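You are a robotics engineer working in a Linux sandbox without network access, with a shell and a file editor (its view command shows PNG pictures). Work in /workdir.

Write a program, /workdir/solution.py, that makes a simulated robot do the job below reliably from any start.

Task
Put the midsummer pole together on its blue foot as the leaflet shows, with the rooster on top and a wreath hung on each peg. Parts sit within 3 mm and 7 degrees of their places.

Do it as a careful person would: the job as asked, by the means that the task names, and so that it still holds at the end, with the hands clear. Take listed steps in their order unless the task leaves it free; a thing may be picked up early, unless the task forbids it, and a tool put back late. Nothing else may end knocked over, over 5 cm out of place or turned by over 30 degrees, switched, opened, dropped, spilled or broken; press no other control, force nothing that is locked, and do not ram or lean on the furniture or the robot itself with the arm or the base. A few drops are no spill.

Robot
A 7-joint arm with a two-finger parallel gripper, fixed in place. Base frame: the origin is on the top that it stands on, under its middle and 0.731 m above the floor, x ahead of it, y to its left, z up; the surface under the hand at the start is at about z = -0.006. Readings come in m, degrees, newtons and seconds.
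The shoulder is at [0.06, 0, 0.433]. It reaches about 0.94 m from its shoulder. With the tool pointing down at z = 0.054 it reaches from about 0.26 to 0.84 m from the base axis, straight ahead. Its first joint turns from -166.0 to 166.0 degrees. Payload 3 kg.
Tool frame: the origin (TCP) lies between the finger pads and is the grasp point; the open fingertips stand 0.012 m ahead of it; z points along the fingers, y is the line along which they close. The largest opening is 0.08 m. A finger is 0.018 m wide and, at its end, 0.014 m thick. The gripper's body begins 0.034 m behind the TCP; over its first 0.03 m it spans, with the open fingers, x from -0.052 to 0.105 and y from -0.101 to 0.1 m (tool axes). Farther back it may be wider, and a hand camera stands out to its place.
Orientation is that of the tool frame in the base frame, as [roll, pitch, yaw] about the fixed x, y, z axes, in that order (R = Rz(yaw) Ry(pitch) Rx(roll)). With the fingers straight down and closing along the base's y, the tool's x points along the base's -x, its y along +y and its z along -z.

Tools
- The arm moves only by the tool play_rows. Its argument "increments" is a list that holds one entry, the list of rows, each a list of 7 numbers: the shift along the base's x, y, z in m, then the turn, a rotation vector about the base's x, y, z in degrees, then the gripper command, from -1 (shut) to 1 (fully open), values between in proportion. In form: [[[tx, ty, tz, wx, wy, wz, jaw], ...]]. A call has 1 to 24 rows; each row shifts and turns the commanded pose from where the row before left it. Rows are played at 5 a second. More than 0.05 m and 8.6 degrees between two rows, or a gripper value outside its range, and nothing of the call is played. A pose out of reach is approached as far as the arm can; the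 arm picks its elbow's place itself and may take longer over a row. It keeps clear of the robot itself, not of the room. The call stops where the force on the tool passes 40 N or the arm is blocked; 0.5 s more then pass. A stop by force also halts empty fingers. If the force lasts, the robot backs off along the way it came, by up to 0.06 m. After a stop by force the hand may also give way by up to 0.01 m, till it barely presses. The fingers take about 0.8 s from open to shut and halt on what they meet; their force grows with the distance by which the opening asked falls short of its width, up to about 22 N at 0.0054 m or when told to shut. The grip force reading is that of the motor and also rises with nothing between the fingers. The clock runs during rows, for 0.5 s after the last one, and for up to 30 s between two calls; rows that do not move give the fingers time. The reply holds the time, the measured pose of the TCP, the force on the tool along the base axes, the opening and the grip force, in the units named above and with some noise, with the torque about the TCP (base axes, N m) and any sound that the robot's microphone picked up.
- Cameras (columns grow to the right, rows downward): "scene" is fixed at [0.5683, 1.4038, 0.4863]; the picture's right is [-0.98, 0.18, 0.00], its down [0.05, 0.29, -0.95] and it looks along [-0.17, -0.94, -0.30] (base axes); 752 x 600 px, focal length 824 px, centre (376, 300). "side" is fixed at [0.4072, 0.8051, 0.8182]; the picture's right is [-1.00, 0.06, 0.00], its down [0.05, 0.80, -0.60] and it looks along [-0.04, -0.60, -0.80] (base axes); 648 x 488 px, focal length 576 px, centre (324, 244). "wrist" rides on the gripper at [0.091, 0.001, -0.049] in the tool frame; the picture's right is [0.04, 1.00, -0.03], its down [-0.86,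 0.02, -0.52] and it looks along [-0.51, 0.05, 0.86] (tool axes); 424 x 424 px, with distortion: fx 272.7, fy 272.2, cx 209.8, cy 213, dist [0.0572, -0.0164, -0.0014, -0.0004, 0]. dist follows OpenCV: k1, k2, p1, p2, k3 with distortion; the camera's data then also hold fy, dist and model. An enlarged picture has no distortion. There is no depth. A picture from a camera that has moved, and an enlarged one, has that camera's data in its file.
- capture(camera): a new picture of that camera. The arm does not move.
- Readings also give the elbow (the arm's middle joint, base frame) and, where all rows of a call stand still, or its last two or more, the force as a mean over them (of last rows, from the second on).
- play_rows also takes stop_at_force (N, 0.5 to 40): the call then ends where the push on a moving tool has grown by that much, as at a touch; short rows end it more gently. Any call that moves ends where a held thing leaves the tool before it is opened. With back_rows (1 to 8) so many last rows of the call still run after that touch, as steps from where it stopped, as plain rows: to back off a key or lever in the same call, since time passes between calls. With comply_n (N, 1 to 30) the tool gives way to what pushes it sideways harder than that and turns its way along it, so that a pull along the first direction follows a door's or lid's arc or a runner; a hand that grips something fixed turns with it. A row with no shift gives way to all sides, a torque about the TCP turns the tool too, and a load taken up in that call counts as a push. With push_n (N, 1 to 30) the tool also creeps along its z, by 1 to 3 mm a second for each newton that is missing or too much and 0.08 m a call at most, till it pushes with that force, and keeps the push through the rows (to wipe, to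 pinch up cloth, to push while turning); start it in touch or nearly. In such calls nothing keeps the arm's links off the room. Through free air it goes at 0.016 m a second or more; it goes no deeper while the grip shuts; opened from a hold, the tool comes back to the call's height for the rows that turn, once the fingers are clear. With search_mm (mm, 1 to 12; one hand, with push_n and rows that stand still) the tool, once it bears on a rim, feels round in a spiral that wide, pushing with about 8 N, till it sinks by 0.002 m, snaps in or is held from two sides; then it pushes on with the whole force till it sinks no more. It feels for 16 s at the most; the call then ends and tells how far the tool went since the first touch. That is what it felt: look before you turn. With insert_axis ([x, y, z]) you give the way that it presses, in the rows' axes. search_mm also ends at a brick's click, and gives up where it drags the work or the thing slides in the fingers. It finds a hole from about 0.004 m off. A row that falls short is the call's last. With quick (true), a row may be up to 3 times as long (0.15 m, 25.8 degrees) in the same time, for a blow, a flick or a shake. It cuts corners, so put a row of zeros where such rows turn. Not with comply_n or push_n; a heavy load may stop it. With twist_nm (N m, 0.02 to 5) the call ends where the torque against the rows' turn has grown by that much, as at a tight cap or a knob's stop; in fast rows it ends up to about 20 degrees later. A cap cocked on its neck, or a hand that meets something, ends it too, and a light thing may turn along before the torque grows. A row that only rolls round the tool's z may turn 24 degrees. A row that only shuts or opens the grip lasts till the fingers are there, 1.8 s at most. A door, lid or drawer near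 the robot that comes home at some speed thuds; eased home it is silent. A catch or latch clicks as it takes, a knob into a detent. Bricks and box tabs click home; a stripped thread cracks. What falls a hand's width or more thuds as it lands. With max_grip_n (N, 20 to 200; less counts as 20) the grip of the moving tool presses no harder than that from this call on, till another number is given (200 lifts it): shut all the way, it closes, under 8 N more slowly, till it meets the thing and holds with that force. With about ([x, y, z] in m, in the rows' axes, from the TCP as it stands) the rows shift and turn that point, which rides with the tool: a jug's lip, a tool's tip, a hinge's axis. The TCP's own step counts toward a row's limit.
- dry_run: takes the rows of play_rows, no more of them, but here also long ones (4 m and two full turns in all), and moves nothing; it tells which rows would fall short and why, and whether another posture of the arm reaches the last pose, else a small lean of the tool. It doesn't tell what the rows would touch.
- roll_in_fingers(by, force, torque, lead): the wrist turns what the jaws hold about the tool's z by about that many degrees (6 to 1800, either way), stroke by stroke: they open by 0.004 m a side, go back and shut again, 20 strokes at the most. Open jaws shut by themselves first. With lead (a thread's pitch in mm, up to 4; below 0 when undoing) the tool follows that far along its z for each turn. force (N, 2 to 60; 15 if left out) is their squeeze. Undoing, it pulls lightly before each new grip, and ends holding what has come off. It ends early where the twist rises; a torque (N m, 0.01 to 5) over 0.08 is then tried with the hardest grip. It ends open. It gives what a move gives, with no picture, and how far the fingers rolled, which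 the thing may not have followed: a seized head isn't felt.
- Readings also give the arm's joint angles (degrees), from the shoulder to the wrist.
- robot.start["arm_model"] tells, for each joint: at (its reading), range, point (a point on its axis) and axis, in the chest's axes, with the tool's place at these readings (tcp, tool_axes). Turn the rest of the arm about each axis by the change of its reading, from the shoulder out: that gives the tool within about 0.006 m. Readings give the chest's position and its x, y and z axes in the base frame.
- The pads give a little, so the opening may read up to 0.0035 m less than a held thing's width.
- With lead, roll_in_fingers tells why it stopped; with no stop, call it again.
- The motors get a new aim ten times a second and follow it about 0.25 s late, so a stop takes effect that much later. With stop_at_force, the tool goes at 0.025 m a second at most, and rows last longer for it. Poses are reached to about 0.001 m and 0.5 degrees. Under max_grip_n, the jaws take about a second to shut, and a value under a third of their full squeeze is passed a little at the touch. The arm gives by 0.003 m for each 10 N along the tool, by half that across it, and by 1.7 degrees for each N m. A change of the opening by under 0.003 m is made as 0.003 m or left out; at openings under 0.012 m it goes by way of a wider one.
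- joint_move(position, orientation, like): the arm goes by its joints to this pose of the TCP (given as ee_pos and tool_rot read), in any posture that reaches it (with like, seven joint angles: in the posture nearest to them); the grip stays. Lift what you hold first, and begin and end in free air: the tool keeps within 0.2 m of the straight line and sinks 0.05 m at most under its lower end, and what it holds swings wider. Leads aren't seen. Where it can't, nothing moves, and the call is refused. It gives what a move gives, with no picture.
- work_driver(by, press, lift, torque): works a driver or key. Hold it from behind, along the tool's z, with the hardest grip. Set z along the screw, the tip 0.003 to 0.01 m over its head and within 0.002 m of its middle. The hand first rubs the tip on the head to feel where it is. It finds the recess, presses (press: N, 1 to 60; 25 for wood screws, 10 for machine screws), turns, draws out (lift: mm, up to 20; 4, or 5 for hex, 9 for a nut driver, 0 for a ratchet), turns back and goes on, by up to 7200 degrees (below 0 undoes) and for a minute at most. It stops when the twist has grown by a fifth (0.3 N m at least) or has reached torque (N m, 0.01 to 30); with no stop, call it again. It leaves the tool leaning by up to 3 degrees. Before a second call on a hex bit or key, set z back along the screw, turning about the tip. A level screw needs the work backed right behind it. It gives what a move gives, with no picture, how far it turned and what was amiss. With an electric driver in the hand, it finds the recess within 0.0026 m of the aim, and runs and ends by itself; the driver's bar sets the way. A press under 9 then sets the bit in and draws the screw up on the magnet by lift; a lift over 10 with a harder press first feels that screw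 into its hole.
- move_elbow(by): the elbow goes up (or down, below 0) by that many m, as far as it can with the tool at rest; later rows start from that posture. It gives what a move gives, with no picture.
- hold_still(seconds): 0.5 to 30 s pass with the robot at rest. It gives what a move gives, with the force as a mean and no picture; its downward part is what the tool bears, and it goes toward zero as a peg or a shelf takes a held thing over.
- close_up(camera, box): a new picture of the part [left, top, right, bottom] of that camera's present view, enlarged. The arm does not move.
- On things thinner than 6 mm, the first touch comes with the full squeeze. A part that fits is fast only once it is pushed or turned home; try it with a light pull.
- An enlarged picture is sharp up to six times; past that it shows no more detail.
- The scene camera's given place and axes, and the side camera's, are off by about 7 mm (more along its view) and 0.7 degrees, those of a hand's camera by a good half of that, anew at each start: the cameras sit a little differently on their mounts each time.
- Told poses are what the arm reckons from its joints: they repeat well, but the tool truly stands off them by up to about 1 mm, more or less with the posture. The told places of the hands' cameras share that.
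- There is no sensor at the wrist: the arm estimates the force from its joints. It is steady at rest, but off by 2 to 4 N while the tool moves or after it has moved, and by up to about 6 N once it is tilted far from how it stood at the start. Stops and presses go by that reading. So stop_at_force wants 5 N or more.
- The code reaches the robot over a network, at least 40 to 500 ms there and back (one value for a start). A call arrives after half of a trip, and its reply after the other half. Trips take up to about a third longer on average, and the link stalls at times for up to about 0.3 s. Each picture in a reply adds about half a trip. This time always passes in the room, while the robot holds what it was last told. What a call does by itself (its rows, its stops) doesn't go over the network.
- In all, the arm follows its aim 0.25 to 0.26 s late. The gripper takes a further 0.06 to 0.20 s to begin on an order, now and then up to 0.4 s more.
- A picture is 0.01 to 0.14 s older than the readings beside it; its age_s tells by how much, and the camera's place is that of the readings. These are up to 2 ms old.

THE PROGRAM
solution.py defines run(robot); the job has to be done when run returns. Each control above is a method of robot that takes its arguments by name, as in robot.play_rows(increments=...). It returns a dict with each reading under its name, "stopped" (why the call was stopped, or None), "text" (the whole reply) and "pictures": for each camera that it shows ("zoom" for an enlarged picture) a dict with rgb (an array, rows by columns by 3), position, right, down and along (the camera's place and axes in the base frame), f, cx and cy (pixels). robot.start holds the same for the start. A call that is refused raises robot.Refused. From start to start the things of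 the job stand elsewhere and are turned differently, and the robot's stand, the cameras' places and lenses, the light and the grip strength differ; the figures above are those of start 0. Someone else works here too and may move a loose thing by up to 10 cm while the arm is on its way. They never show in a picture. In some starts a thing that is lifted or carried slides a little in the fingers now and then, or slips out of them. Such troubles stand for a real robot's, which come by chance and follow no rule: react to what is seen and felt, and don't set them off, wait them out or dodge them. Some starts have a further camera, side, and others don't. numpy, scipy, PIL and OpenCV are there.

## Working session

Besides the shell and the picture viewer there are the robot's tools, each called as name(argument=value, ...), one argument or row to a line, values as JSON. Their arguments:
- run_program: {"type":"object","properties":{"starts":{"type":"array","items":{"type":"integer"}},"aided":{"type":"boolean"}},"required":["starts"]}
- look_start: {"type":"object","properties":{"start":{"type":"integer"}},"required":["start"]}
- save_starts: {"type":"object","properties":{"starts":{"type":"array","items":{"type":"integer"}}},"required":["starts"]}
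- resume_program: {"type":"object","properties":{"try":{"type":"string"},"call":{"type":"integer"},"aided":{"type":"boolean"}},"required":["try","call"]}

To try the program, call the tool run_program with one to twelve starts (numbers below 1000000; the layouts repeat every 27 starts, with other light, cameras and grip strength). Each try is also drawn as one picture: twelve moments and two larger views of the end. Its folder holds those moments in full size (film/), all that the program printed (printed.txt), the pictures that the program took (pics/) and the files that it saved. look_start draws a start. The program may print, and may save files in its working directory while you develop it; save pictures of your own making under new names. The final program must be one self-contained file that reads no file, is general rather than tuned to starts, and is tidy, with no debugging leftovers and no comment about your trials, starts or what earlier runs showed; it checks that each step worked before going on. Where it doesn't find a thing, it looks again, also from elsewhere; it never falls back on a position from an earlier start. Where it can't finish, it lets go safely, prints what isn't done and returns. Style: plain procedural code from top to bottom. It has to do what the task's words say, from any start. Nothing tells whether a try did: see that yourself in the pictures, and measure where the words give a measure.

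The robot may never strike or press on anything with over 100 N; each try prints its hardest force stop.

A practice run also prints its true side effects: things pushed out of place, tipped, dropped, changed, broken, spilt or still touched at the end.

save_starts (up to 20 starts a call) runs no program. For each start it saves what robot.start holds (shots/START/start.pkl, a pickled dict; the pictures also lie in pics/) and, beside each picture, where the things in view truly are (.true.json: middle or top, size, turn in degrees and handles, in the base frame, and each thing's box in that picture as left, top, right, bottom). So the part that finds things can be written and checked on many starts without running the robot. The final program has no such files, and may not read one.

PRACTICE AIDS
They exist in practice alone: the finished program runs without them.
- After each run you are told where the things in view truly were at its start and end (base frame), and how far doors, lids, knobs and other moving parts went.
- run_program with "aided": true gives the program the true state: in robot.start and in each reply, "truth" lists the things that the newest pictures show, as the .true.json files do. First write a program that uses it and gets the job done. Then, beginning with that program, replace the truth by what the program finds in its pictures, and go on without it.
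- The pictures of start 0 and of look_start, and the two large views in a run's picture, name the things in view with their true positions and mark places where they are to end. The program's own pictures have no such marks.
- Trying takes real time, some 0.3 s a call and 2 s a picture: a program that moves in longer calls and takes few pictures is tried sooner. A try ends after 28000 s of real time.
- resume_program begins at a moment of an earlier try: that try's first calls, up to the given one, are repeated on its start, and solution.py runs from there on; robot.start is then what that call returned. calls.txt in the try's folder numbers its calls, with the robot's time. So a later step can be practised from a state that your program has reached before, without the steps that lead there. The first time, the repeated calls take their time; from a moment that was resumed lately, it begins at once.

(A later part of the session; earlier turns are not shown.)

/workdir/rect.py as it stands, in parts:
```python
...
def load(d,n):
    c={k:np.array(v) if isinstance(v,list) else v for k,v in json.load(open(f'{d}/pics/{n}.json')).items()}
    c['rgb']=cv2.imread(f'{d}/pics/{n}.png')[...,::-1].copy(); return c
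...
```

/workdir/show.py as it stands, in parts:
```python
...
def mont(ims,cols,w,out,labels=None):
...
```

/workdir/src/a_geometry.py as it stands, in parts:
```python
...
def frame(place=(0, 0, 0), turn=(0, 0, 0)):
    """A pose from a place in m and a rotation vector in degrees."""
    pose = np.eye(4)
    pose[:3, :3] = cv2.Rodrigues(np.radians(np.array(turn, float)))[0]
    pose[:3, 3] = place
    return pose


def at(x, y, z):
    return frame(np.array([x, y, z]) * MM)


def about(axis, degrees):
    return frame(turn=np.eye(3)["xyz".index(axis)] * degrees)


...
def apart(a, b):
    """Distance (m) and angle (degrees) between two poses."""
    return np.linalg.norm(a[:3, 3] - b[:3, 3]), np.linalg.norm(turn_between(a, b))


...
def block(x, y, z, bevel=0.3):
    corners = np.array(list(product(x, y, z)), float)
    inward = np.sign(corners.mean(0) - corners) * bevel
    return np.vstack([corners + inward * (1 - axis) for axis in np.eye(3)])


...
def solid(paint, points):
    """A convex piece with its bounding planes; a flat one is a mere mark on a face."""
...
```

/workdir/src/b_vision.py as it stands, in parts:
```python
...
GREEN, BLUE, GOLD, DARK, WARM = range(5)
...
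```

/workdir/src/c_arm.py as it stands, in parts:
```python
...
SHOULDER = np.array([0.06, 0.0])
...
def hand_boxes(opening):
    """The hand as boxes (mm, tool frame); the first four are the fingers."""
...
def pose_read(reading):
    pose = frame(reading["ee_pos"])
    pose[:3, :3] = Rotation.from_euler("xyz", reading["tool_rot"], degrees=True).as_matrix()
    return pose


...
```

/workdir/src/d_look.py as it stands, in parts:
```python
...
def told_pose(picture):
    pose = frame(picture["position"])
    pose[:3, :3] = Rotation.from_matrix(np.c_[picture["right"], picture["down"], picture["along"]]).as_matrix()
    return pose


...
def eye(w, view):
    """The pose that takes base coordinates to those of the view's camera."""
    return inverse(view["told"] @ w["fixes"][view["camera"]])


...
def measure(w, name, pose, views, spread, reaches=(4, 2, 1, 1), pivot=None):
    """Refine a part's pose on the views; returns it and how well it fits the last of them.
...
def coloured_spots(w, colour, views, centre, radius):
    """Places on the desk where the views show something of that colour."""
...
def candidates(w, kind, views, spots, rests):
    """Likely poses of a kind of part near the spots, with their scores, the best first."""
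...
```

```bash
cd /workdir && cat src/c_arm.py src/d_look.py
```

```text
# ---------------------------------------------------------------- the arm: reach and clearance

SHOULDER = np.array([0.06, 0.0])
STAND = solid("plain", block((-205, 160), (-135, 230), (65, 103)))
STAND_POINTS = np.array([(x, y, z) for x in np.linspace(-205, 160, 25) for y in np.linspace(-135, 230, 25)
                         for z in (65, 103)]) * MM
SAFE_HEIGHT = 0.33


def hand_boxes(opening):
    """The hand as boxes (mm, tool frame); the first four are the fingers."""
    half = opening / MM / 2
    return np.array([
        [(-9, 9), (half, half + 14), (-6, 12)], [(-9, 9), (-half - 14, -half), (-6, 12)],
        [(-11, 11), (half + 2, half + 26), (-34, -6)], [(-11, 11), (-half - 26, -half - 2), (-34, -6)],
        [(-21, 21), (-102, 102), (-105, -34)], [(-53, -20), (-20, 20), (-85, -43)],
        [(72, 112), (-20, 20), (-88, -43)], [(20, 80), (-8, 8), (-100, -70)],
        [(-46, 85), (-88, 105), (-148, -100)], [(-47, 47), (-47, 47), (-280, -148)]])


def box_distances(boxes, points):
    """The least distance (m) of each box to points that are given in the boxes' frame."""
    outside = np.abs(points / MM - boxes.mean(2)[:, None]) - np.ptp(boxes, axis=2)[:, None] / 2
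    distances = np.linalg.norm(np.maximum(outside, 0), axis=2) + np.minimum(outside.max(2), 0)
    return distances.min(1, initial=100.0) * MM


def arm_chain(w, joints):
    """The tool's pose, and a point and the axis of each joint, at these joint angles."""
    model = w["robot"].start["arm_model"]
    pose, points, axes = frame(w["robot"].start["chest position"]), [], []
    for axis, point, change in zip(np.array(model["axis"]), model["point"], joints - model["at"]):
        points.append(carry(pose, point))
        axes.append(pose[:3, :3] @ axis)
        turn = frame(turn=axis * change)
        turn[:3, 3] = point - turn[:3, :3] @ point
        pose = pose @ turn
    tool = frame(model["tcp"])
    tool[:3, :3] = np.transpose(model["tool_axes"])
    return pose @ tool, np.array(points), np.array(axes)


def posture(w, pose):
    """Joint angles with the elbow up that reach a pose, or None."""
    limits = np.array(w["robot"].start["arm_model"]["range"])
    wrist = carry(pose, (0, 0, -0.21))[:2] - SHOULDER
    if np.linalg.norm(wrist) < 0.235:
        return None
    azimuth = np.degrees(np.arctan2(wrist[1], wrist[0]))
    heading = np.degrees(np.arctan2(pose[0, 1] + pose[1, 0], pose[0, 0] - pose[1, 1]))
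    middle = limits[6].mean()
    joints = np.array([azimuth, 20, 0, 135, 0, 25, (azimuth - heading - middle) % 360 - 180 + middle])
    freedom = np.array([1, 1, 0.1, 1, 1, 1, 1])
    for _ in range(25):
        tool, points, axes = arm_chain(w, joints)
        error = np.r_[pose[:3, 3] - tool[:3, 3], 0.3 * np.radians(turn_between(tool, pose))]
        if np.linalg.norm(error) < 3e-4:
            spare = np.minimum(joints - limits[:, 0], limits[:, 1] - joints)
            return joints if np.all(spare > (8, 8, 8, 3, 8, 6, 10)) and joints[3] > 35 else None
        slopes = np.vstack([np.cross(axes, tool[:3, 3] - points).T, 0.3 * axes.T]) * freedom
        change = np.degrees(freedom * (slopes.T @ np.linalg.solve(slopes @ slopes.T + 1e-4 * np.eye(6), error)))
        joints = joints + change * min(1, 25 / np.abs(change).max())
    return None


def obstacles(w, but=None):
    """Points on everything known that the hand must not touch."""
    return np.vstack([STAND_POINTS, w["clutter"], *[carry(pose, SKIN[kind_of(name)])
                      for name, pose in w["poses"].items() if name not in (but, w["held"])]])


def hand_gaps(tool, opening, points):
    """The room left by the points round the fingers, and round the rest of the hand."""
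    local = carry(inverse(tool), points)
    near = np.all((local > (-0.09, -0.14, -0.3)) & (local < (0.15, 0.14, 0.05)), axis=1)
    gaps = box_distances(hand_boxes(opening), local[near])
    return gaps[:4].min(), gaps[4:].min()


def hand_corners(tool, opening):
    return carry(tool, np.array([list(product(*box)) for box in hand_boxes(opening)]) * MM)


def forearm_gap(w, joints, points):
    """The room left by the points round the wrist and forearm, taken as a row of balls."""
    _, places, axes = arm_chain(w, joints)
    wrist, back, aside = places[5], -axes[4], axes[5]
    balls = [(wrist, 0.058), (wrist + 0.04 * aside, 0.058), (wrist + 0.08 * aside, 0.056),
             (wrist + 0.09 * aside + 0.07 * back, 0.04), (wrist + 0.08 * aside + 0.13 * back, 0.04),
             (wrist + 0.05 * aside + 0.18 * back, 0.056), (wrist + 0.23 * back, 0.065)]
    return min(np.linalg.norm(points - middle, axis=1).min() - radius for middle, radius in balls)


def overreach(w, tool):
    """How deep the hand dips into the unchecked room beside the strip where the parts lie."""
    points = hand_corners(tool, 0.04).reshape(-1, 3)
    a, b = w["strip"]
    along = np.clip((points[:, :2] - a) @ (b - a) / ((b - a) @ (b - a) + 1e-9), 0, 1)
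    aside = np.linalg.norm(points[:, :2] - a - along[:, None] * (b - a), axis=1)
    return max(0.0, (np.minimum(1.8 * (aside - 0.16), 0.3) - (points[:, 2] - w["ground"])).max())


def room(w, tool, joints, points):
    """The least room round the hand, the forearm and what is held."""
    gap = min(*hand_gaps(tool, w["reading"]["width"], points), forearm_gap(w, joints, points),
              hand_corners(tool, w["reading"]["width"])[..., 2].min() - w["ground"] - 0.015)
    if w["held"]:
        pose, shape = tool @ w["grip"], SKIN[kind_of(w["held"])]
        bounds = np.c_[shape.min(0), shape.max(0)][None] / MM
        gap = min(gap, box_distances(bounds, carry(inverse(pose), points))[0],
                  carry(pose, shape)[:, 2].min() - w["ground"] - 0.015)
    return gap


# ---------------------------------------------------------------- moving

class Trouble(Exception):
    """A step did not work out."""


def kind_of(name):
    return name.split()[-1]


def pose_read(reading):
    pose = frame(reading["ee_pos"])
    pose[:3, :3] = Rotation.from_euler("xyz", reading["tool_rot"], degrees=True).as_matrix()
    return pose


def tool_pose(w):
    return pose_read(w["reading"])


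def play(w, steps, **options):
    """Play rows of shift and turn with the present grip; returns why they stopped, if they did."""
    rows = [[*map(float, step), w["opening"] / 0.04 - 1] for step in steps]
    for first in range(0, len(rows), 24):
        w["reading"] = w["robot"].play_rows(increments=[rows[first:first + 24]], **options)
        if w["reading"]["stopped"]:
            break
    return w["reading"]["stopped"]


def rows_between(start, goal, stride):
    whole = np.r_[goal[:3, 3] - start[:3, 3], turn_between(start, goal)]
    count = int(max(np.linalg.norm(whole[:3]) / stride, np.linalg.norm(whole[3:]) / 6)) + 1
    return [whole / count] * count


def glide(w, goal, stride=0.015, **options):
    """Move the tool straight to a pose."""
    return play(w, rows_between(tool_pose(w), goal, stride) + [np.zeros(6)], **options)


def set_opening(w, opening):
    w["opening"] = float(np.clip(opening, 0, 0.08))
    play(w, np.zeros((2, 6)))


def above(w, pose, height):
    """A reachable pose at that height over the given one, shifted in or out if need be."""
    outward = np.r_[pose[:2, 3] - SHOULDER, 0]
    for shift in (0, 0.03, -0.03, 0.06, -0.06, 0.1, -0.1, 0.15, 0.2):
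        high = frame(outward / np.linalg.norm(outward) * shift + UP * max(0, height - pose[2, 3])) @ pose
        if posture(w, high) is not None:
            return high
    return pose


def travel(w, goal):
    """Go to a pose by the joints, over the top of whatever stands in the way."""
    points, here = obstacles(w), tool_pose(w)
    start, end = np.array(w["reading"]["joint angles"], float), posture(w, goal)
    if end is None:
        raise Trouble("a pose is out of reach")
    ends = room(w, here, start, points), room(w, goal, end, points)
    routes = [[goal]]
    for height in (0.14, 0.22, SAFE_HEIGHT, SAFE_HEIGHT + 0.1):
        first, last = above(w, here, height), above(w, goal, height)
        routes += [[first, goal], [last, goal], [first, last, goal]]
    for route in routes:
        postures = [start] + [posture(w, pose) for pose in route]
        if any(joints is None for joints in postures):
            continue
        passed = (joints for a, b in zip(postures, postures[1:])
                  for joints in np.linspace(a, b, int((np.abs(b - a) / (2, 2, 3, 2, 6, 6, 8)).max()) + 3)[1:])
        for joints in passed:
            tool = arm_chain(w, joints)[0]
            wanted = min(0.03, *[gap - 0.004 + 0.1 * apart(tool, pose)[0] for gap, pose in zip(ends, (here, goal))])
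            if room(w, tool, joints, points) < wanted \
                    or overreach(w, tool) > max(overreach(w, here), overreach(w, goal)) + 0.03:
                break
        else:
            for pose, joints in zip(route, postures[1:]):
                swing(w, pose, joints)
            return
    raise Trouble("no clear way")


def swing(w, pose, joints):
    if np.abs(joints - w["reading"]["joint angles"]).max() < 8 and np.all(apart(tool_pose(w), pose) < np.array([MM, 1])):
        return
    angles = Rotation.from_matrix(pose[:3, :3]).as_euler("xyz", degrees=True)
    try:
        w["reading"] = w["robot"].joint_move(position=pose[:3, 3].tolist(), orientation=angles.tolist(),
                                             like=joints.tolist())
    except w["robot"].Refused as refusal:
        print("joint move refused:", refusal)
        glide(w, pose, 0.025)
    if w["reading"]["stopped"] or apart(tool_pose(w), pose)[0] > 0.01:
        raise Trouble(f"a move fell short ({w['reading']['stopped']})")


# ---------------------------------------------------------------- looking

def told_pose(picture):
    pose = frame(picture["position"])
    pose[:3, :3] = Rotation.from_matrix(np.c_[picture["right"], picture["down"], picture["along"]]).as_matrix()
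    return pose


def take_view(w, camera, points=None, margin=0.006):
    """A picture without distortion: of all that the camera sees, or enlarged round some points."""
    first = w["robot"].start["pictures"][camera]
    size = np.array(first["rgb"].shape[1::-1])
    low, high = np.zeros(2), size
    if points is not None:
        told = tool_pose(w) @ w["mount"] if camera == "wrist" else told_pose(first)
        local = carry(inverse(told @ w["fixes"][camera]), points)
        flat = np.clip(local[:, :2] / np.maximum(local[:, 2:], 0.01), -1, 1)
        flat *= 1 + first.get("dist", [0])[0] * (flat ** 2).sum(1, keepdims=True)
        spots = np.clip(flat * first["f"] + (first["cx"], first["cy"]), 0, size)
        extent = np.ptp(spots, axis=0) + 2 * margin * first["f"] / max(np.median(local[:, 2]), 0.05)
        half = size * np.clip((extent / size).max(), 1 / 6, 1) / 2
        middle = np.clip((spots.min(0) + spots.max(0)) / 2, half, size - half)
        low, high = middle - half, middle + half
    picture = w["robot"].close_up(camera=camera, box=[int(round(v)) for v in (*low, *high)])["pictures"]["zoom"]
    told = told_pose(picture)
    return {"camera": camera, "rgb": np.asarray(picture["rgb"]), "f": picture["f"], "told": told,
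            "centre": np.array([picture["cx"], picture["cy"]]) - 0.5, "clock": w["reading"]["clock"],
            "tool": told @ inverse(w["mount"]) if camera == "wrist" else tool_pose(w),
            "hand": [solid("plain", block(*box)) for box in hand_boxes(w["reading"]["width"])
                     [:4 if camera == "wrist" else None]]}


def eye(w, view):
    """The pose that takes base coordinates to those of the view's camera."""
    return inverse(view["told"] @ w["fixes"][view["camera"]])


def with_others(w, view, name):
    """The view, with everything that may hide the named part."""
    bodies = [(view["hand"], view["tool"]), ([STAND], np.eye(4))]
    for other, pose in w["poses"].items():
        if other != name:
            bodies.append((SOLIDS[kind_of(other)], view["tool"] @ w["grip"] if other == w["held"] else pose))
    return {**view, "others": [(solids, eye(w, view) @ pose) for solids, pose in bodies]}


def unhidden(bodies, points):
    """Which points are in plain sight of a camera at the origin."""
    clear = np.ones(len(points), bool)
    for solids, pose in bodies:
        origin, rays = inverse(pose)[:3, 3], points @ pose[:3, :3]
        for piece in solids:
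            if piece["planes"] is not None:
                clear &= ray_entry(piece, origin, rays) > 0.99
    return clear


def middle_of(kind, pose):
    return carry(pose, SKIN[kind].mean(0))


def measure(w, name, pose, views, spread, reaches=(4, 2, 1, 1), pivot=None):
    """Refine a part's pose on the views; returns it and how well it fits the last of them.

    spread is how far it may shift (mm) and turn (degrees) along the axes of the pivot frame.
    The arm's readings are slightly off in each posture, so older views may shift a little.
    """
    kind = kind_of(name)
    pivot = frame(middle_of(kind, pose)) if pivot is None else pivot
    rest = inverse(pivot) @ pose
    older = sorted({view["clock"] for view in views})[:-1]
    views = [{**with_others(w, view, name), "pivot": eye(w, view) @ pivot} for view in views]

    def placed(x, view):
        seen = view["pivot"] @ frame(x[:3] * MM, x[3:6]) @ rest
        if view["clock"] in older:
            seen[:3, 3] += x[6:].reshape(-1, 3)[older.index(view["clock"])] * MM
        return seen

    x, shares = fit_outline(kind, views, placed, [*spread, *[0.4] * 3 * len(older)], reaches)
    return pivot @ frame(x[:3] * MM, x[3:6]) @ rest, shares[-1]


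def viewpoints(w, name, target, distance, avoid=()):
    """Clear poses from which the hand's camera sees the target points, the handiest first."""
    points, middle, here = obstacles(w), target.mean(0), np.array(w["reading"]["joint angles"])
    bodies = [([STAND], np.eye(4))] + [(SOLIDS[kind_of(other)], pose) for other, pose in w["poses"].items()
                                      if other not in (name, w["held"])]
    found = []
    for farther in (0, 0.05, 0.11, 0.18):
        for heading, tilt in product(range(0, 360, 30), (0, -15, 20, 40)):
            tool = about("z", heading) @ about("x", 180) @ about("y", tilt)
            tool[:3, 3] = middle - carry(tool @ w["mount"], np.array([0, -0.15, 1]) * (distance + farther))
            joints = posture(w, tool) if tool[2, 3] > w["ground"] + 0.095 else None
            if joints is None or room(w, tool, joints, points) < 0.025:
                continue
            camera = inverse(tool @ w["mount"])
            seen = unhidden([(solids, camera @ pose) for solids, pose in bodies],
                            carry(camera, target[::len(target) // 12 + 1])).mean()
            repeated = sum(max(0, 1 - np.linalg.norm(camera[2, :3] - eye(w, view)[2, :3]) / 0.6) for view in avoid)
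            found.append((np.abs(joints - here).max() / 150 + abs(tilt) / 25 + 15 * farther + 8 * (1 - seen)
                          + 60 * overreach(w, tool) + 5 * repeated, tool))
        if found and min(cost for cost, _ in found) < 1.5 + 15 * farther:
            break
    if not found:
        raise Trouble(f"no place to look at the {name} from")
    return [tool for _, tool in sorted(found, key=lambda entry: entry[0])]


# ---------------------------------------------------------------- finding the parts

COLOUR = {"foot": BLUE, "rooster": GOLD}
# How each part may rest: its tilt, and after how many degrees round the vertical it looks the same.
RESTS = {
    "foot": [(np.eye(4), 90)],
    "pole": [(np.eye(4), 90), (about("y", 90), 360)],
    "garland": [(np.eye(4), 90)],
    "crossbar": [(np.eye(4), 360), (about("x", -90), 180)],
    "spire": [(np.eye(4), 90), (about("y", 90), 360)],
    "rooster": [(np.eye(4), 360), (about("x", 90), 360), (about("x", -90), 360)],
    "wreath": [(about("x", 90), 180), (np.eye(4), 1)],
}
CELL = 1.5 * MM


def resting(w, kind, turn, spot):
    """The pose of a part that rests on the board, turned so, with its middle over the spot."""
    shape = carry(turn, SKIN[kind])
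    return frame((*(spot - shape.mean(0)[:2]), w["ground"] - shape[:, 2].min())) @ turn


def coloured_spots(w, colour, views, centre, radius):
    """Places on the desk where the views show something of that colour."""
    ticks = np.arange(-radius, radius, 0.004)
    grid = np.stack(np.meshgrid(centre[0] + ticks, centre[1] + ticks), axis=-1)
    best = np.zeros(grid.shape[:2], np.float32)
    for height in (0.008, 0.028, 0.05):
        points = np.dstack([grid, np.full(best.shape, w["ground"] + height)])
        total, count = np.zeros_like(best), np.zeros_like(best)
        for view in views:
            spots = pixels(view, carry(eye(w, view), points)).astype(np.float32)
            total += cv2.remap(colour_maps(view["rgb"])[..., colour], spots, None, cv2.INTER_LINEAR)
            count += in_picture(view, spots)
        mean = total / np.maximum(count, min(2, len(views)))
        best = np.maximum(best, cv2.GaussianBlur(mean ** 2, (0, 0), 2) - 0.7 * cv2.GaussianBlur(mean ** 2, (0, 0), 10))
    best = cv2.GaussianBlur(best, (0, 0), 5 if colour == BLUE else 1.5)
    reach = np.linalg.norm(grid - SHOULDER, axis=2)
    peaks = (best == cv2.dilate(best, np.ones((11, 11)))) & (best > 0.03) & (reach > 0.12) & (reach < 0.88)
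    return grid[peaks][np.argsort(-best[peaks])][:30]


def match_near(w, kind, turns, spot, views):
    """The resting pose near a spot whose silhouette stands out best in the part's colour."""
    colour = COLOUR.get(kind, GREEN)
    pieces = [piece["points"] for piece in SOLIDS[kind] if PAINTS[piece["paint"]][0] == colour]
    core = np.vstack(pieces).mean(0)
    half = int(np.linalg.norm(np.vstack(pieces) - core, axis=1).max() * 1.15 / CELL) + 5
    shifts = np.array(list(product(np.arange(-20, 21) * CELL, np.arange(-20, 21) * CELL, [0])))
    height = carry(resting(w, kind, turns[0], spot), core)[2]
    middle, patches = np.r_[spot, height], []
    for view in views:
        camera = eye(w, view)
        local = carry(camera, middle)
        if in_picture(view, pixels(view, local)) and unhidden(
                [(view["hand"], camera @ view["tool"]), ([STAND], camera)], local[None])[0]:
            scale, origin = local[2] / view["f"] / CELL, pixels(view, local)
            warp = np.c_[np.eye(2) * scale, half + 30 - origin * scale]
            patch = cv2.warpAffine(cv2.GaussianBlur(view["rgb"], (0, 0), 0.35 / scale), warp, (2 * half + 61,) * 2)
            lookup = np.round((pixels(view, carry(camera, middle + shifts)) - origin) * scale).astype(int)
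            patches.append((view, camera, scale, origin, colour_maps(patch)[..., colour], np.clip(lookup + 30, 0, 60)))
    best = (0.0, np.eye(4))
    for turn in turns if patches else []:
        pose, scores = frame(middle - carry(turn, core)) @ turn, []
        for view, camera, scale, origin, patch, lookup in patches:
            mask = np.zeros((2 * half + 1,) * 2, np.float32)
            for points in pieces:
                spots = (pixels(view, carry(camera @ pose, points)) - origin) * scale + half
                cv2.fillConvexPoly(mask, cv2.convexHull(np.round(spots * 16).astype(np.int32)), 1, cv2.LINE_8, 4)
            rim = cv2.dilate(mask, np.ones((7, 7))) - mask
            pattern = mask / max(mask.sum(), 1) - rim / max(rim.sum(), 1)
            scores.append(cv2.matchTemplate(patch, pattern, cv2.TM_CCORR)[lookup[:, 1], lookup[:, 0]])
        scores = np.sum(scores, axis=0) / max(len(scores), min(2, len(views)))
        if scores.max() > best[0]:
            best = (scores.max(), frame(shifts[scores.argmax()]) @ pose)
    return best


def turns_of(kind, rest, stride):
    tilt, period = RESTS[kind][rest]
    return [about("z", angle) @ tilt for angle in np.arange(0, period, stride)]


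def candidates(w, kind, views, spots, rests):
    """Likely poses of a kind of part near the spots, with their scores, the best first."""
    found = []
    for spot, rest in product(spots, rests):
        rounded = rest == 0 and kind in ("pole", "garland", "spire")
        stride = 90 if rounded else 8 if kind == "crossbar" else 15
        found.append((*match_near(w, kind, turns_of(kind, rest, stride), spot, views), rest))
    return sorted(found, key=lambda entry: -entry[0])
```

```bash
cd /workdir && cat dev/collect.py dev/env.py dev/t2.py show.py; grep -i -E "trouble|MOVED" runs/009_*/printed.txt; nproc; free -g
```

```text
import pickle,time
np.set_printoptions(precision=3,suppress=True,linewidth=200)
NAMES={'pole foot':'foot','leafy pole':'pole','spoked garland':'garland','leafy crossbar':'crossbar','pole spire':'spire','gilt rooster':'rooster','flower wreath':'wreath'}
def truepose(t):
    k=NAMES[t['name']]; c=np.array(t['centre'])
    T=frame(c)@about('z',t['yaw'])
    if k=='wreath': return T@about('x',90)
    return T@at(*dict(foot=(0,0,-20),pole=(0,0,-81.5),garland=(0,0,-7),crossbar=(0,11,-7.5),spire=(0,0,-31.5),rooster=(0.7,0,-21))[k])
def run(robot):
    st=robot.start
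    w=dict(robot=robot,reading=st,opening=0.08,held=None,grip=None,clutter=np.zeros((0,3)),poses={},ground=0.0,
           mount=inverse(pose_read(st))@told_pose(st['pictures']['wrist']),fixes={c:np.eye(4) for c in st['pictures']})
    def upd(tr):
        ws=0
        for t in tr:
            if t['name'] in NAMES:
                n=NAMES[t['name']]
                if n=='wreath': n=['first','second'][ws]+' wreath'; ws+=1
                P=truepose(t)
                if n in w['poses'] and apart(P,w['poses'][n])[0]>0.003: print('MOVED',n,apart(P,w['poses'][n]),w['reading']['clock'],'hand',tool_pose(w)[:3,3]-w['poses'][n][:3,3])
                w['poses'][n]=P
    upd(st['truth'])
    P=np.array([p[:2,3] for p in w['poses'].values()]); m=P.mean(0); u=np.linalg.svd(P-m)[2][0]; s=(P-m)@u
    w['strip']=(m+u*s.min(),m+u*s.max())
    log=[]
    def snap(tag,*a,**k):
        v=take_view(w,*a,**k); v['tag']=tag; v['truth']=dict(w['poses']); log.append(v); return v
    for c in st['pictures']: snap('start',c)
    foot=w['poses']['foot']; mid=middle_of('foot',foot); az=np.degrees(np.arctan2(mid[1],mid[0]-0.06))
    for h,t in ((180,5),(90,25),(180,40),(270,25),(355,5)):
        tool=about('z',az+h)@about('x',180)@about('y',t)
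        tool[:3,3]=mid-carry(tool@w['mount'],np.array([0,-0.15,1])*0.35)
        tool=above(w,tool,0)
        try: travel(w,tool)
        except Trouble as e: print('trouble',e,h,t); continue
        snap('calib','wrist',carry(foot,SKIN['foot']),0.012); snap('wide','wrist')
    for c in ('scene','side'): snap('wide',c)
    upd(robot.capture(camera='scene')['truth'])
    for n in list(w['poses'])[1:]:
        vs=[]
        for k in range(2):
            pts=carry(w['poses'][n],SKIN[kind_of(n)]); t=time.process_time()
            try:
                tool=viewpoints(w,n,pts,0.24 if n in('pole','crossbar') else 0.18,vs)[0]; t1=time.process_time()
                travel(w,tool)
            except Trouble as e: print('trouble',e,n); continue
            if k==0: upd(robot.capture(camera='scene')['truth'])
            pts=carry(w['poses'][n],SKIN[kind_of(n)])
            vs.append(snap(n,'wrist',pts,0.015))
    pickle.dump((log,w['mount']),open('log.pkl','wb'))
import glob
for f in sorted(glob.glob('/workdir/src/*.py')): exec(compile(open(f).read(),f,'exec'))
import pickle,time,sys
from show import mont
np.set_printoptions(precision=2,suppress=True,linewidth=200)
def draw(view,kind,pose,im=None,k=2,col=(255,0,0)):
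    s=outline(view,kind,pose,view.get('others',[]))
    if im is None: im=cv2.resize(view['rgb'],None,fx=k,fy=k,interpolation=cv2.INTER_CUBIC)
    for p in pixels(view,carry(pose,s[:,:3])): cv2.circle(im,tuple((((p+0.5)*k-0.5)*16).astype(int)),24,col,-1,cv2.LINE_AA,4)
    return im
exec(open('dev/env.py').read())
out={}
for d in sorted(glob.glob('runs/009_*')+glob.glob('runs/010_*')):
    log,mount=pickle.load(open(d+'/log.pkl','rb'))
    w=dict(held=None,poses=dict(log[0]['truth']),fixes={c:np.eye(4) for c in('wrist','scene','side')},mount=mount)
    vs=[with_others(w,v,'foot') for v in log if v['tag']=='calib']
    T0=w['poses']['foot']
    for i,v in enumerate(vs): v['i']=i
    pl=lambda x,v: inverse(v['told']@frame(x[4:7]*MM,x[7:10]))@frame(x[10:].reshape(-1,3)[v['i']]*MM)@T0@frame(x[:3]*MM,(0,0,x[3]))
    x,sh=fit_outline('foot',vs,pl,[10,10,10,5,3,3,5,.5,.5,.5]+[0.25]*3*len(vs),[12,8,4,2,1,1])
    print(d,'foot',x[:4],'cam',x[4:10],sh,'slack',np.abs(x[10:]).max().round(2))
    w['fixes']['wrist']=frame(x[4:7]*MM,x[7:10])
    out[d,'foot']=(vs,w['fixes']['wrist'],T0@frame(x[:3]*MM,(0,0,x[3])))
    for n in list(w['poses'])[1:]:
        vs=[v for v in log if v['tag']==n]; w['poses']=vs[-1]['truth']; T=w['poses'][n]
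        P,s=measure(w,n,T,vs,[5,5,5,2,2,5])
        print('   %-14s'%n,(middle_of(kind_of(n),P)-middle_of(kind_of(n),T))*1000,turn_between(T,P),round(s,2))
        out[d,n]=([with_others(w,v,n) for v in vs],w['fixes']['wrist'],P)
pickle.dump(out,open('/tmp/fits2.pkl','wb'))
import pickle,sys,numpy as np,cv2
def mont(ims,cols,w,out,labels=None):
    ims=[cv2.resize(i,(w,int(w*i.shape[0]/i.shape[1])),interpolation=cv2.INTER_AREA if w<i.shape[1] else cv2.INTER_CUBIC) for i in ims]
    h=max(i.shape[0] for i in ims); rows=(len(ims)+cols-1)//cols
    M=np.zeros((h*rows,w*cols,3),np.uint8)
    for k,i in enumerate(ims):
        if i.ndim==2: i=np.dstack([i]*3)
        i=i.copy()
        if labels is not None: cv2.putText(i,str(labels[k]),(3,14),0,0.5,(255,0,0),1)
        M[k//cols*h:k//cols*h+i.shape[0],k%cols*w:(k%cols+1)*w]=i
    cv2.imwrite(out,M[...,::-1],[1,90])
if __name__=='__main__':
    log,tr=pickle.load(open(sys.argv[1],'rb'))
    idx=[i for i,z in enumerate(log) if eval(sys.argv[2])]
    mont([log[i]['rgb'] for i in idx],int(sys.argv[3]),int(sys.argv[4]),'v/a.jpg',idx)
2
               total        used        free      shared  buff/cache   available
Mem:               3           0           3           0           0           3
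Swap:              0           0           0
```

View /workdir/start0/pics/000_scene.png

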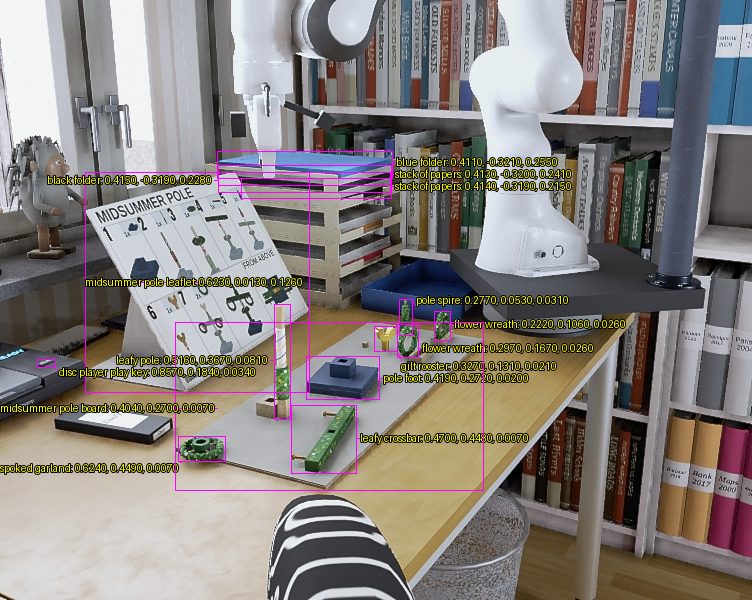

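```bash
cd /workdir && ls runs/009_start1 runs/009_start1/film shots/0 shots/0/pics; cat runs/009_start1/printed.txt | head -30; cat runs/009_start1/calls.txt | head -70; cat shots/0/pics/*scene*.true.json | head -c 4000
```

```text
runs/009_start1:
calls.txt
film
film.png
log.pkl
pics
printed.txt
solution.py

runs/009_start1/film:
00_0s.png
01_15s.png
02_20s.png
03_26s.png
04_33s.png
05_44s.png
06_46s.png
07_55s.png
08_62s.png
09_70s.png
10_76s.png
11_81s.png

shots/0:
pics
start.pkl

shots/0/pics:
000_scene.json
000_scene.png
000_scene.true.json
000_side.json
000_side.png
000_side.true.json
000_wrist.json
000_wrist.png
000_wrist.true.json
1 0.2 s close_up
2 0.8 s close_up
3 1.3 s close_up
4 3.9 s joint_move
5 4.3 s close_up
6 4.8 s close_up
7 7.2 s joint_move
8 7.7 s close_up
9 8.2 s close_up
10 11.1 s joint_move
11 11.4 s close_up
12 11.9 s close_up
13 15.0 s joint_move
14 15.4 s close_up
15 16.0 s close_up
16 20.2 s joint_move
17 20.6 s close_up
18 21.2 s close_up
19 21.7 s close_up
20 22.3 s close_up
21 22.9 s capture
22 25.1 s joint_move
23 25.6 s capture
24 26.2 s close_up
25 29.0 s joint_move
26 29.4 s close_up
27 32.2 s joint_move
28 32.6 s capture
29 33.2 s close_up
30 38.8 s joint_move
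31 39.2 s close_up
32 41.5 s joint_move
33 43.9 s joint_move
34 45.3 s joint_move
35 45.7 s capture
36 46.4 s close_up
37 51.7 s joint_move
38 52.1 s close_up
39 55.0 s joint_move
40 55.3 s capture
41 55.9 s close_up
42 59.5 s joint_move
43 59.9 s close_up
44 62.0 s joint_move
45 62.4 s capture
46 63.0 s close_up
47 66.5 s joint_move
48 66.9 s close_up
49 69.3 s joint_move
50 69.6 s capture
51 70.2 s close_up
52 73.8 s joint_move
53 74.2 s close_up
54 76.2 s joint_move
55 76.6 s capture
56 77.2 s close_up
57 80.7 s joint_move
58 81.2 s close_up
{"time_s": 0.0, "things": [{"name": "pole foot", "centre": [0.419, 0.272, 0.02], "size": [0.086, 0.086, 0.04], "yaw": -117.0, "tilt": 0, "foot_top_z": [0.0, 0.04], "box": [306, 356, 379, 399]}, {"name": "leafy pole", "centre": [0.516, 0.367, 0.081], "size": [0.018, 0.018, 0.163], "yaw": -114.0, "tilt": 0, "foot_top_z": [0.0, 0.163], "box": [274, 304, 290, 419]}, {"name": "spoked garland", "centre": [0.624, 0.449, 0.007], "size": [0.057, 0.054, 0.014], "yaw": -147.0, "tilt": 0, "foot_top_z": [0.0, 0.014], "box": [178, 436, 225, 461]}, {"name": "leafy crossbar", "centre": [0.47, 0.448, 0.007], "size": [0.164, 0.04, 0.015], "yaw": 66.0, "tilt": 0, "foot_top_z": [0.0, 0.015], "box": [291, 405, 356, 473]}, {"name": "pole spire", "centre": [0.277, 0.053, 0.031], "size": [0.018, 0.018, 0.063], "yaw": -40.0, "tilt": 0, "foot_top_z": [0.0, 0.063], "box": [399, 299, 412, 335]}, {"name": "gilt rooster", "centre": [0.327, 0.131, 0.021], "size": [0.039, 0.012, 0.042], "yaw": 17.0, "tilt": 0, "foot_top_z": [0.0, 0.042], "box": [374, 326, 397, 351]}, {"name": "flower wreath", "centre": [0.297, 0.167, 0.026], "size": [0.053, 0.053, 0.009], "yaw": 46.0, "tilt": 90, "foot_top_z": [0.0, 0.052], "box": [397, 324, 418, 357]}, {"name": "flower wreath",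 "centre": [0.222, 0.106, 0.026], "size": [0.053, 0.053, 0.009], "yaw": 54.0, "tilt": 90, "foot_top_z": [0.0, 0.052], "box": [434, 311, 450, 340]}, {"name": "midsummer pole leaflet", "centre": [0.623, 0.013, 0.126], "size": [0.42, 0.193, 0.265], "yaw": -122.0, "tilt": 0, "foot_top_z": [-0.006, 0.259], "box": [85, 172, 309, 392]}, {"name": "midsummer pole board", "centre": [0.404, 0.27, 0.007], "size": [0.56, 0.22, 0.026], "yaw": -126.0, "tilt": 0, "foot_top_z": [-0.006, 0.02], "box": [175, 322, 483, 490]}, {"name": "stack of papers", "centre": [0.413, -0.32, 0.241], "size": [0.21, 0.297, 0.013], "yaw": -130.0, "tilt": 0, "foot_top_z": [0.235, 0.248], "box": [218, 165, 391, 185]}, {"name": "blue folder", "centre": [0.411, -0.321, 0.255], "size": [0.21, 0.297, 0.013], "yaw": -129.0, "tilt": 0, "foot_top_z": [0.248, 0.261], "box": [217, 151, 392, 178]}, {"name": "black folder", "centre": [0.415, -0.319, 0.228], "size": [0.21, 0.297, 0.013], "yaw": -130.0, "tilt": 0, "foot_top_z": [0.222, 0.235], "box": [218, 172, 390, 192]}, {"name": "disc player play key", "centre": [0.857, 0.184, 0.034], "handles": [[0.857, 0.184, 0.036]], "moves": "slides", "axis": [0.0, 0.0, -1.0], "now": -0.0, "shut_open": [0.0, 0.002], "box": [37, 359, 55, 367]}, {"name": "stack of papers", "centre": [0.414, -0.319, 0.215], "size": [0.21, 0.297, 0.013], "yaw": -131.0, "tilt": 0, "foot_top_z": [0.209, 0.222], "box": [241, 178, 391, 198]}]}
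```

```bash
cd /workdir && cat > dev/t3.py <<'E'
exec(open('dev/env.py').read())
ims=[]
for d in sorted(glob.glob('runs/009_*')):
    log,mount=pickle.load(open(d+'/log.pkl','rb'))
    ims+=[v['rgb'] for v in log if v['tag']=='wide' and v['camera']=='wrist']
mont(ims,5,380,'v/a.jpg')
E
python3 - < dev/t3.py
```

```text
(no output)
```

View /workdir/v/a.jpg

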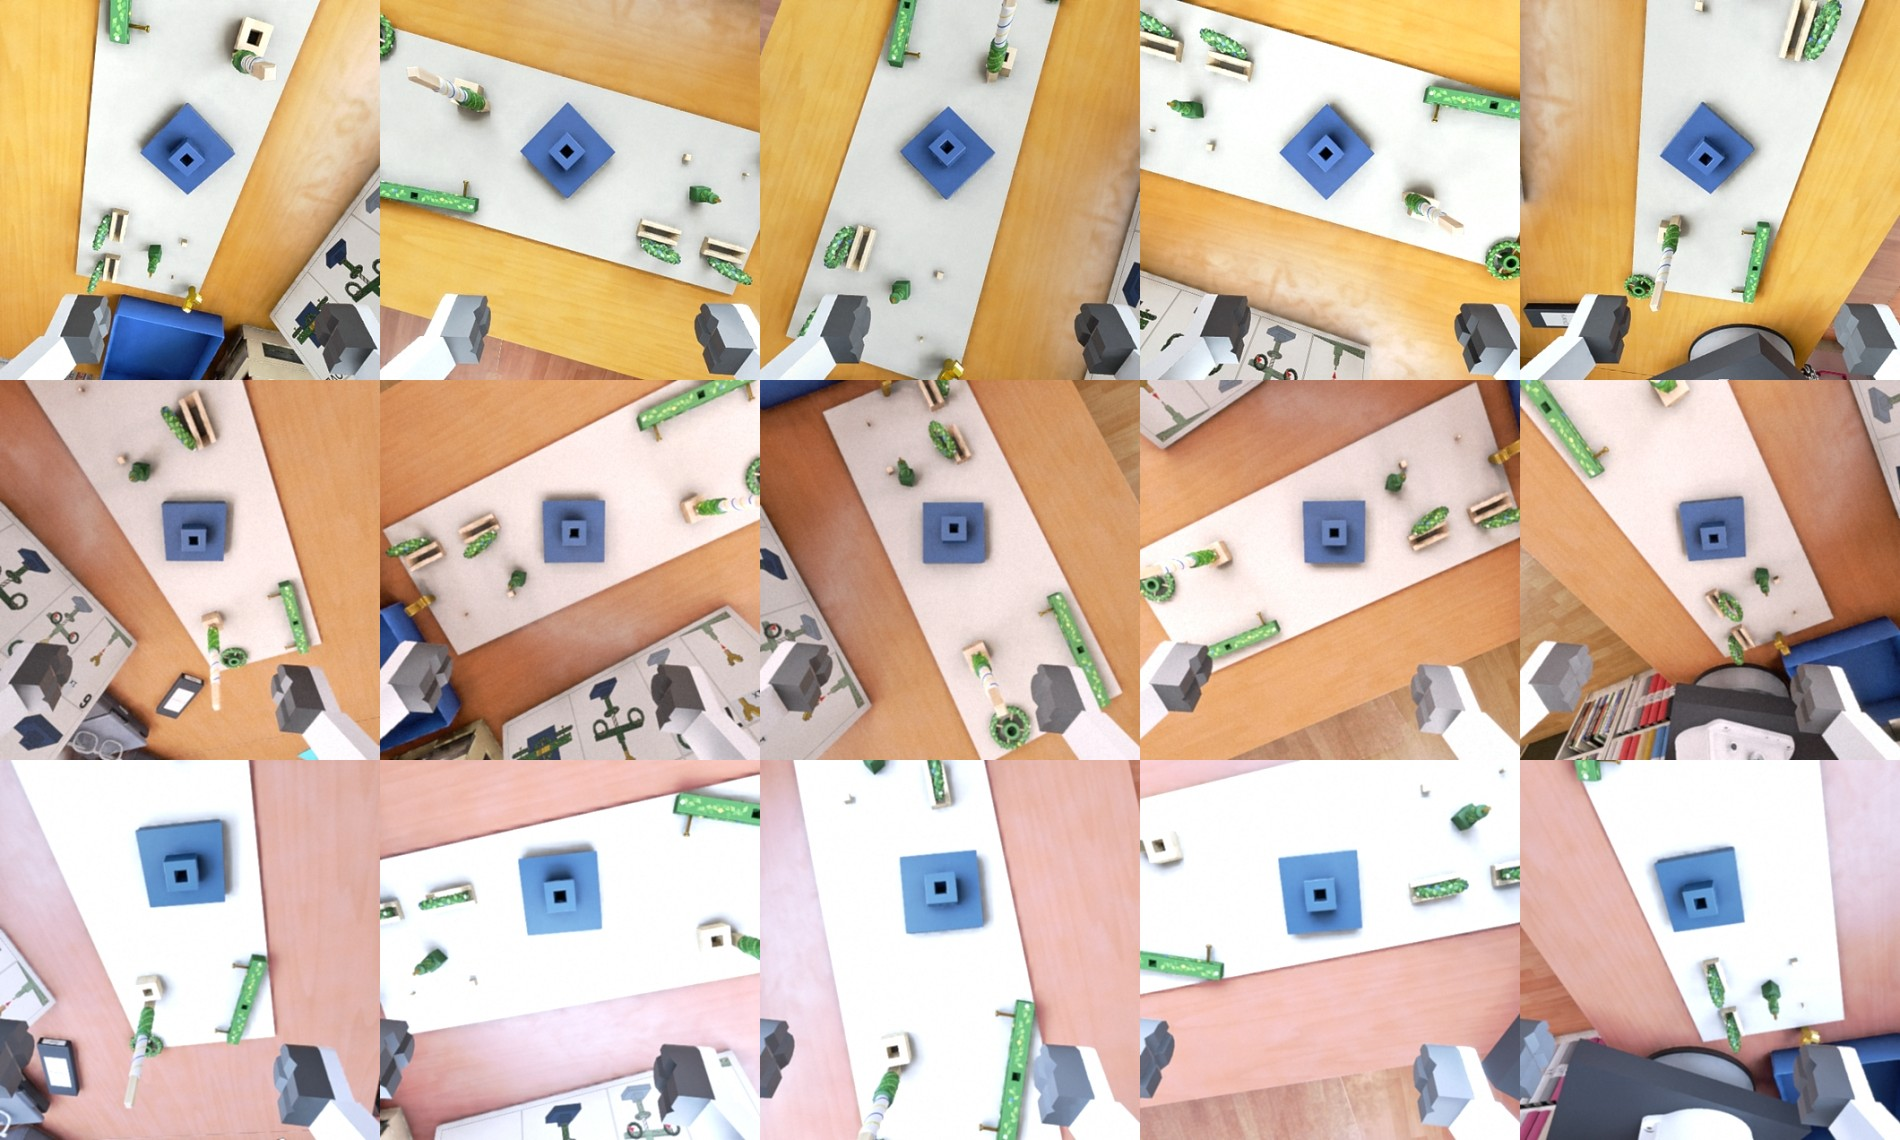

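```bash
cd /workdir && cat >> dev/env.py <<'E'
import json,os
NAMES={'pole foot':'foot','leafy pole':'pole','spoked garland':'garland','leafy crossbar':'crossbar','pole spire':'spire','gilt rooster':'rooster','flower wreath':'wreath'}
def truepose(t):
    k=NAMES[t['name']]; c=np.array(t['centre'])
    T=frame(c)@about('z',t['yaw'])
    if k=='wreath': return T@about('x',90)
    return T@at(*dict(foot=(0,0,-20),pole=(0,0,-81.5),garland=(0,0,-7),crossbar=(0,11,-7.5),spire=(0,0,-31.5),rooster=(0.7,0,-21))[k])
def trueposes(things):
    out={};ws=0
    for t in things:
        if t['name'] in NAMES:
            n=NAMES[t['name']]
            if n=='wreath': n=['first','second'][ws]+' wreath'; ws+=1
            out[n]=truepose(t)
    return out
def shot(s):
    st=pickle.load(open(f'shots/{s}/start.pkl','rb'))
    best={}
    for c in ('scene','side'):
        p=trueposes(json.load(open(f'shots/{s}/pics/000_{c}.true.json'))['things'])
        if len(p)>len(best): best=p
    return st,best
E
cat > dev/t4.py <<'E'
exec(open('dev/env.py').read())
for s in sorted(map(int,os.listdir('shots'))):
    st,tr=shot(s); p=st['pictures']['scene']
    w=dict(held=None,poses={},ground=0.0,fixes={c:np.eye(4) for c in('wrist','scene','side')})
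    v=dict(camera='scene',rgb=np.asarray(p['rgb']),f=p['f'],told=told_pose(p),centre=np.array([p['cx'],p['cy']])-0.5,tool=pose_read(st),hand=[solid('plain',block(*b)) for b in hand_boxes(0.08)])
    t=time.time()
    sp=coloured_spots(w,BLUE,[v],SHOULDER,0.85)
    c=candidates(w,'foot',[v],sp,[0])
    print(s,len(tr),len(sp),'%.1f'%(time.time()-t),' '.join('%.2f@%d'%(a,1000*apart(b,tr['foot'])[0]) for a,b,_ in c[:4]), 'dist' in p)
E
python3 - < dev/t4.py
```

```text
0 8 30 0.3 0.59@10 0.44@377 0.38@369 0.34@633 False
1 8 27 0.3 0.73@11 0.54@794 0.50@329 0.43@361 False
2 8 10 0.1 0.72@3 0.40@404 0.37@422 0.34@339 False
3 8 11 0.1 0.69@17 0.44@5 0.44@413 0.13@534 False
4 8 30 0.2 0.78@11 0.54@748 0.47@396 0.25@367 False
5 8 20 0.2 0.52@19 0.43@347 0.24@328 0.18@457 False
6 8 30 0.3 0.42@404 0.36@423 0.35@16 0.33@357 False
7 8 9 0.1 0.45@4 0.37@352 0.14@509 0.12@444 False
8 8 27 0.3 0.53@15 0.39@885 0.38@435 0.36@689 False
9 8 30 0.3 0.79@11 0.44@416 0.35@870 0.35@39 False
10 8 20 0.2 0.55@12 0.35@330 0.30@313 0.19@514 False
11 8 15 0.2 0.74@14 0.52@718 0.50@359 0.48@417 False
12 8 19 0.2 0.62@10 0.50@374 0.46@352 0.33@37 False
13 8 30 0.3 0.56@5 0.35@416 0.19@447 0.17@387 False
14 8 30 0.3 0.79@9 0.53@837 0.47@367 0.46@307 False
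15 8 14 0.2 0.67@28 0.39@374 0.31@345 0.28@598 False
16 8 20 0.2 0.69@15 0.49@5 0.44@356 0.17@466 False
17 8 22 0.2 0.65@364 0.59@14 0.45@890 0.44@298 False
18 8 30 0.3 0.48@22 0.41@349 0.40@379 0.23@482 False
19 8 9 0.1 0.52@39 0.20@371 0.14@554 0.13@483 False
20 8 28 0.3 0.56@17 0.49@298 0.38@25 0.19@420 False
21 8 30 0.3 0.48@336 0.47@20 0.38@294 0.30@361 False
22 8 30 0.3 0.52@371 0.47@30 0.37@394 0.23@487 False
23 8 28 0.3 0.46@21 0.37@928 0.35@385 0.20@442 False
24 8 25 0.3 0.62@13 0.36@346 0.36@434 0.30@613 False
25 8 24 0.3 0.68@4 0.44@23 0.24@355 0.19@352 False
26 8 30 0.3 0.80@20 0.53@994 0.45@345 0.45@404 False
27 8 30 0.3 0.67@5 0.36@24 0.32@482 0.31@661 False
28 8 13 0.2 0.60@26 0.34@353 0.18@412 0.15@407 False
29 8 20 0.2 0.65@7 0.33@370 0.18@474 0.16@536 False
30 8 9 0.1 0.52@8 0.42@449 0.37@454 0.34@390 False
31 8 30 0.3 0.60@15 0.54@369 0.21@496 0.17@417 False
32 8 30 0.3 0.73@22 0.55@895 0.45@345 0.39@320 False
33 8 24 0.3 0.46@24 0.45@803 0.40@386 0.35@367 False
1000 8 30 0.3 0.54@26 0.43@333 0.40@350 0.34@381 False
1001 8 15 0.2 0.68@6 0.46@349 0.46@394 0.40@820 False
1002 8 25 0.2 0.78@27 0.53@388 0.42@426 0.24@1282 False
50003 8 30 0.3 0.76@6 0.63@862 0.48@835 0.44@362 False
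```

```bash
cd /workdir && cat > dev/t4.py <<'E'
exec(open('dev/env.py').read())
for s in sorted(map(int,os.listdir('shots'))):
    st,tr=shot(s); p=st['pictures']['scene']
    w=dict(held=None,poses={},ground=0.0,fixes={c:np.eye(4) for c in('wrist','scene','side')})
    v=dict(camera='scene',clock=0,rgb=np.asarray(p['rgb']),f=p['f'],told=told_pose(p),centre=np.array([p['cx'],p['cy']])-0.5,tool=pose_read(st),hand=[solid('plain',block(*b)) for b in hand_boxes(0.08)])
    t=time.time()
    sp=coloured_spots(w,BLUE,[v],SHOULDER,0.85)
    c=candidates(w,'foot',[v],sp,[0])
    c=[(a,*measure(w,'foot',b,[v],[10,10,10,0.1,0.1,8],(8,5,3,2))) for a,b,_ in c[:5]]
    c.sort(key=lambda e:-e[0]*e[2])
    print(s,'%.1f'%(time.time()-t),' '.join('%.2f*%.2f@%d'%(a,sh,1000*apart(b,tr['foot'])[0]) for a,b,sh in c[:3]))
E
python3 - < dev/t4.py
```

```text
0 0.3 0.59*0.78@34 0.44*0.24@384 0.38*0.21@361
1 0.3 0.73*0.88@27 0.43*0.29@362 0.54*0.22@799
2 0.2 0.72*0.80@20 0.40*0.23@403 0.37*0.21@424
3 0.2 0.69*0.72@20 0.44*0.73@20 0.44*0.20@416
4 0.3 0.78*0.83@18 0.54*0.23@754 0.25*0.21@362
5 0.3 0.52*0.79@21 0.43*0.28@352 0.18*0.31@467
6 0.3 0.42*0.27@404 0.36*0.25@423 0.35*0.22@30
7 0.2 0.45*0.76@13 0.37*0.10@357 0.12*0.29@428
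8 0.3 0.53*0.80@27 0.39*0.28@888 0.38*0.22@438
9 0.3 0.79*0.80@28 0.32*0.35@687 0.35*0.32@864
10 0.3 0.55*0.61@27 0.35*0.23@339 0.19*0.34@425
11 0.2 0.74*0.76@19 0.48*0.28@417 0.52*0.22@719
12 0.3 0.62*0.75@9 0.50*0.35@391 0.33*0.33@38
13 0.4 0.56*0.82@27 0.35*0.39@420 0.19*0.32@469
14 0.4 0.79*0.83@40 0.47*0.26@369 0.53*0.22@839
15 0.3 0.67*0.77@42 0.39*0.26@375 0.31*0.26@346
16 0.3 0.69*0.71@20 0.49*0.71@19 0.44*0.14@356
17 0.3 0.59*0.75@28 0.65*0.35@366 0.45*0.29@893
18 0.4 0.48*0.68@9 0.41*0.18@350 0.40*0.14@384
19 0.2 0.52*0.67@39 0.13*0.28@467 0.12*0.29@469
20 0.4 0.56*0.60@25 0.38*0.60@24 0.49*0.13@297
21 0.4 0.47*0.66@14 0.48*0.16@338 0.38*0.19@313
22 0.3 0.47*0.76@15 0.52*0.14@369 0.21*0.33@1287
23 0.4 0.37*0.39@936 0.46*0.22@26 0.35*0.23@384
24 0.4 0.62*0.74@31 0.36*0.28@348 0.36*0.24@433
25 0.4 0.68*0.77@26 0.44*0.76@25 0.24*0.30@375
26 0.4 0.80*0.84@27 0.53*0.34@996 0.45*0.35@400
27 0.4 0.67*0.77@16 0.36*0.76@18 0.32*0.25@482
28 0.2 0.60*0.79@12 0.18*0.28@421 0.15*0.29@426
29 0.3 0.65*0.82@18 0.18*0.34@477 0.15*0.34@473
30 0.2 0.52*0.76@33 0.42*0.28@443 0.37*0.27@448
31 0.3 0.60*0.79@23 0.54*0.11@370 0.17*0.29@429
32 0.3 0.73*0.76@22 0.55*0.29@898 0.45*0.30@346
33 0.3 0.46*0.33@18 0.45*0.30@796 0.35*0.26@365
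1000 0.4 0.54*0.75@15 0.20*0.28@413 0.43*0.12@330
1001 0.2 0.68*0.81@45 0.46*0.29@394 0.40*0.23@824
1002 0.3 0.78*0.82@26 0.53*0.23@390 0.42*0.20@433
50003 0.3 0.76*0.81@23 0.63*0.37@864 0.48*0.33@844
```

```bash
cd /workdir && python3 - <<'E'
exec(open('dev/env.py').read())
mont([np.asarray(shot(s)[0]['pictures']['scene']['rgb']) for s in (6,23)],2,700,'v/a.jpg')
E
```

```text
(no output)
```

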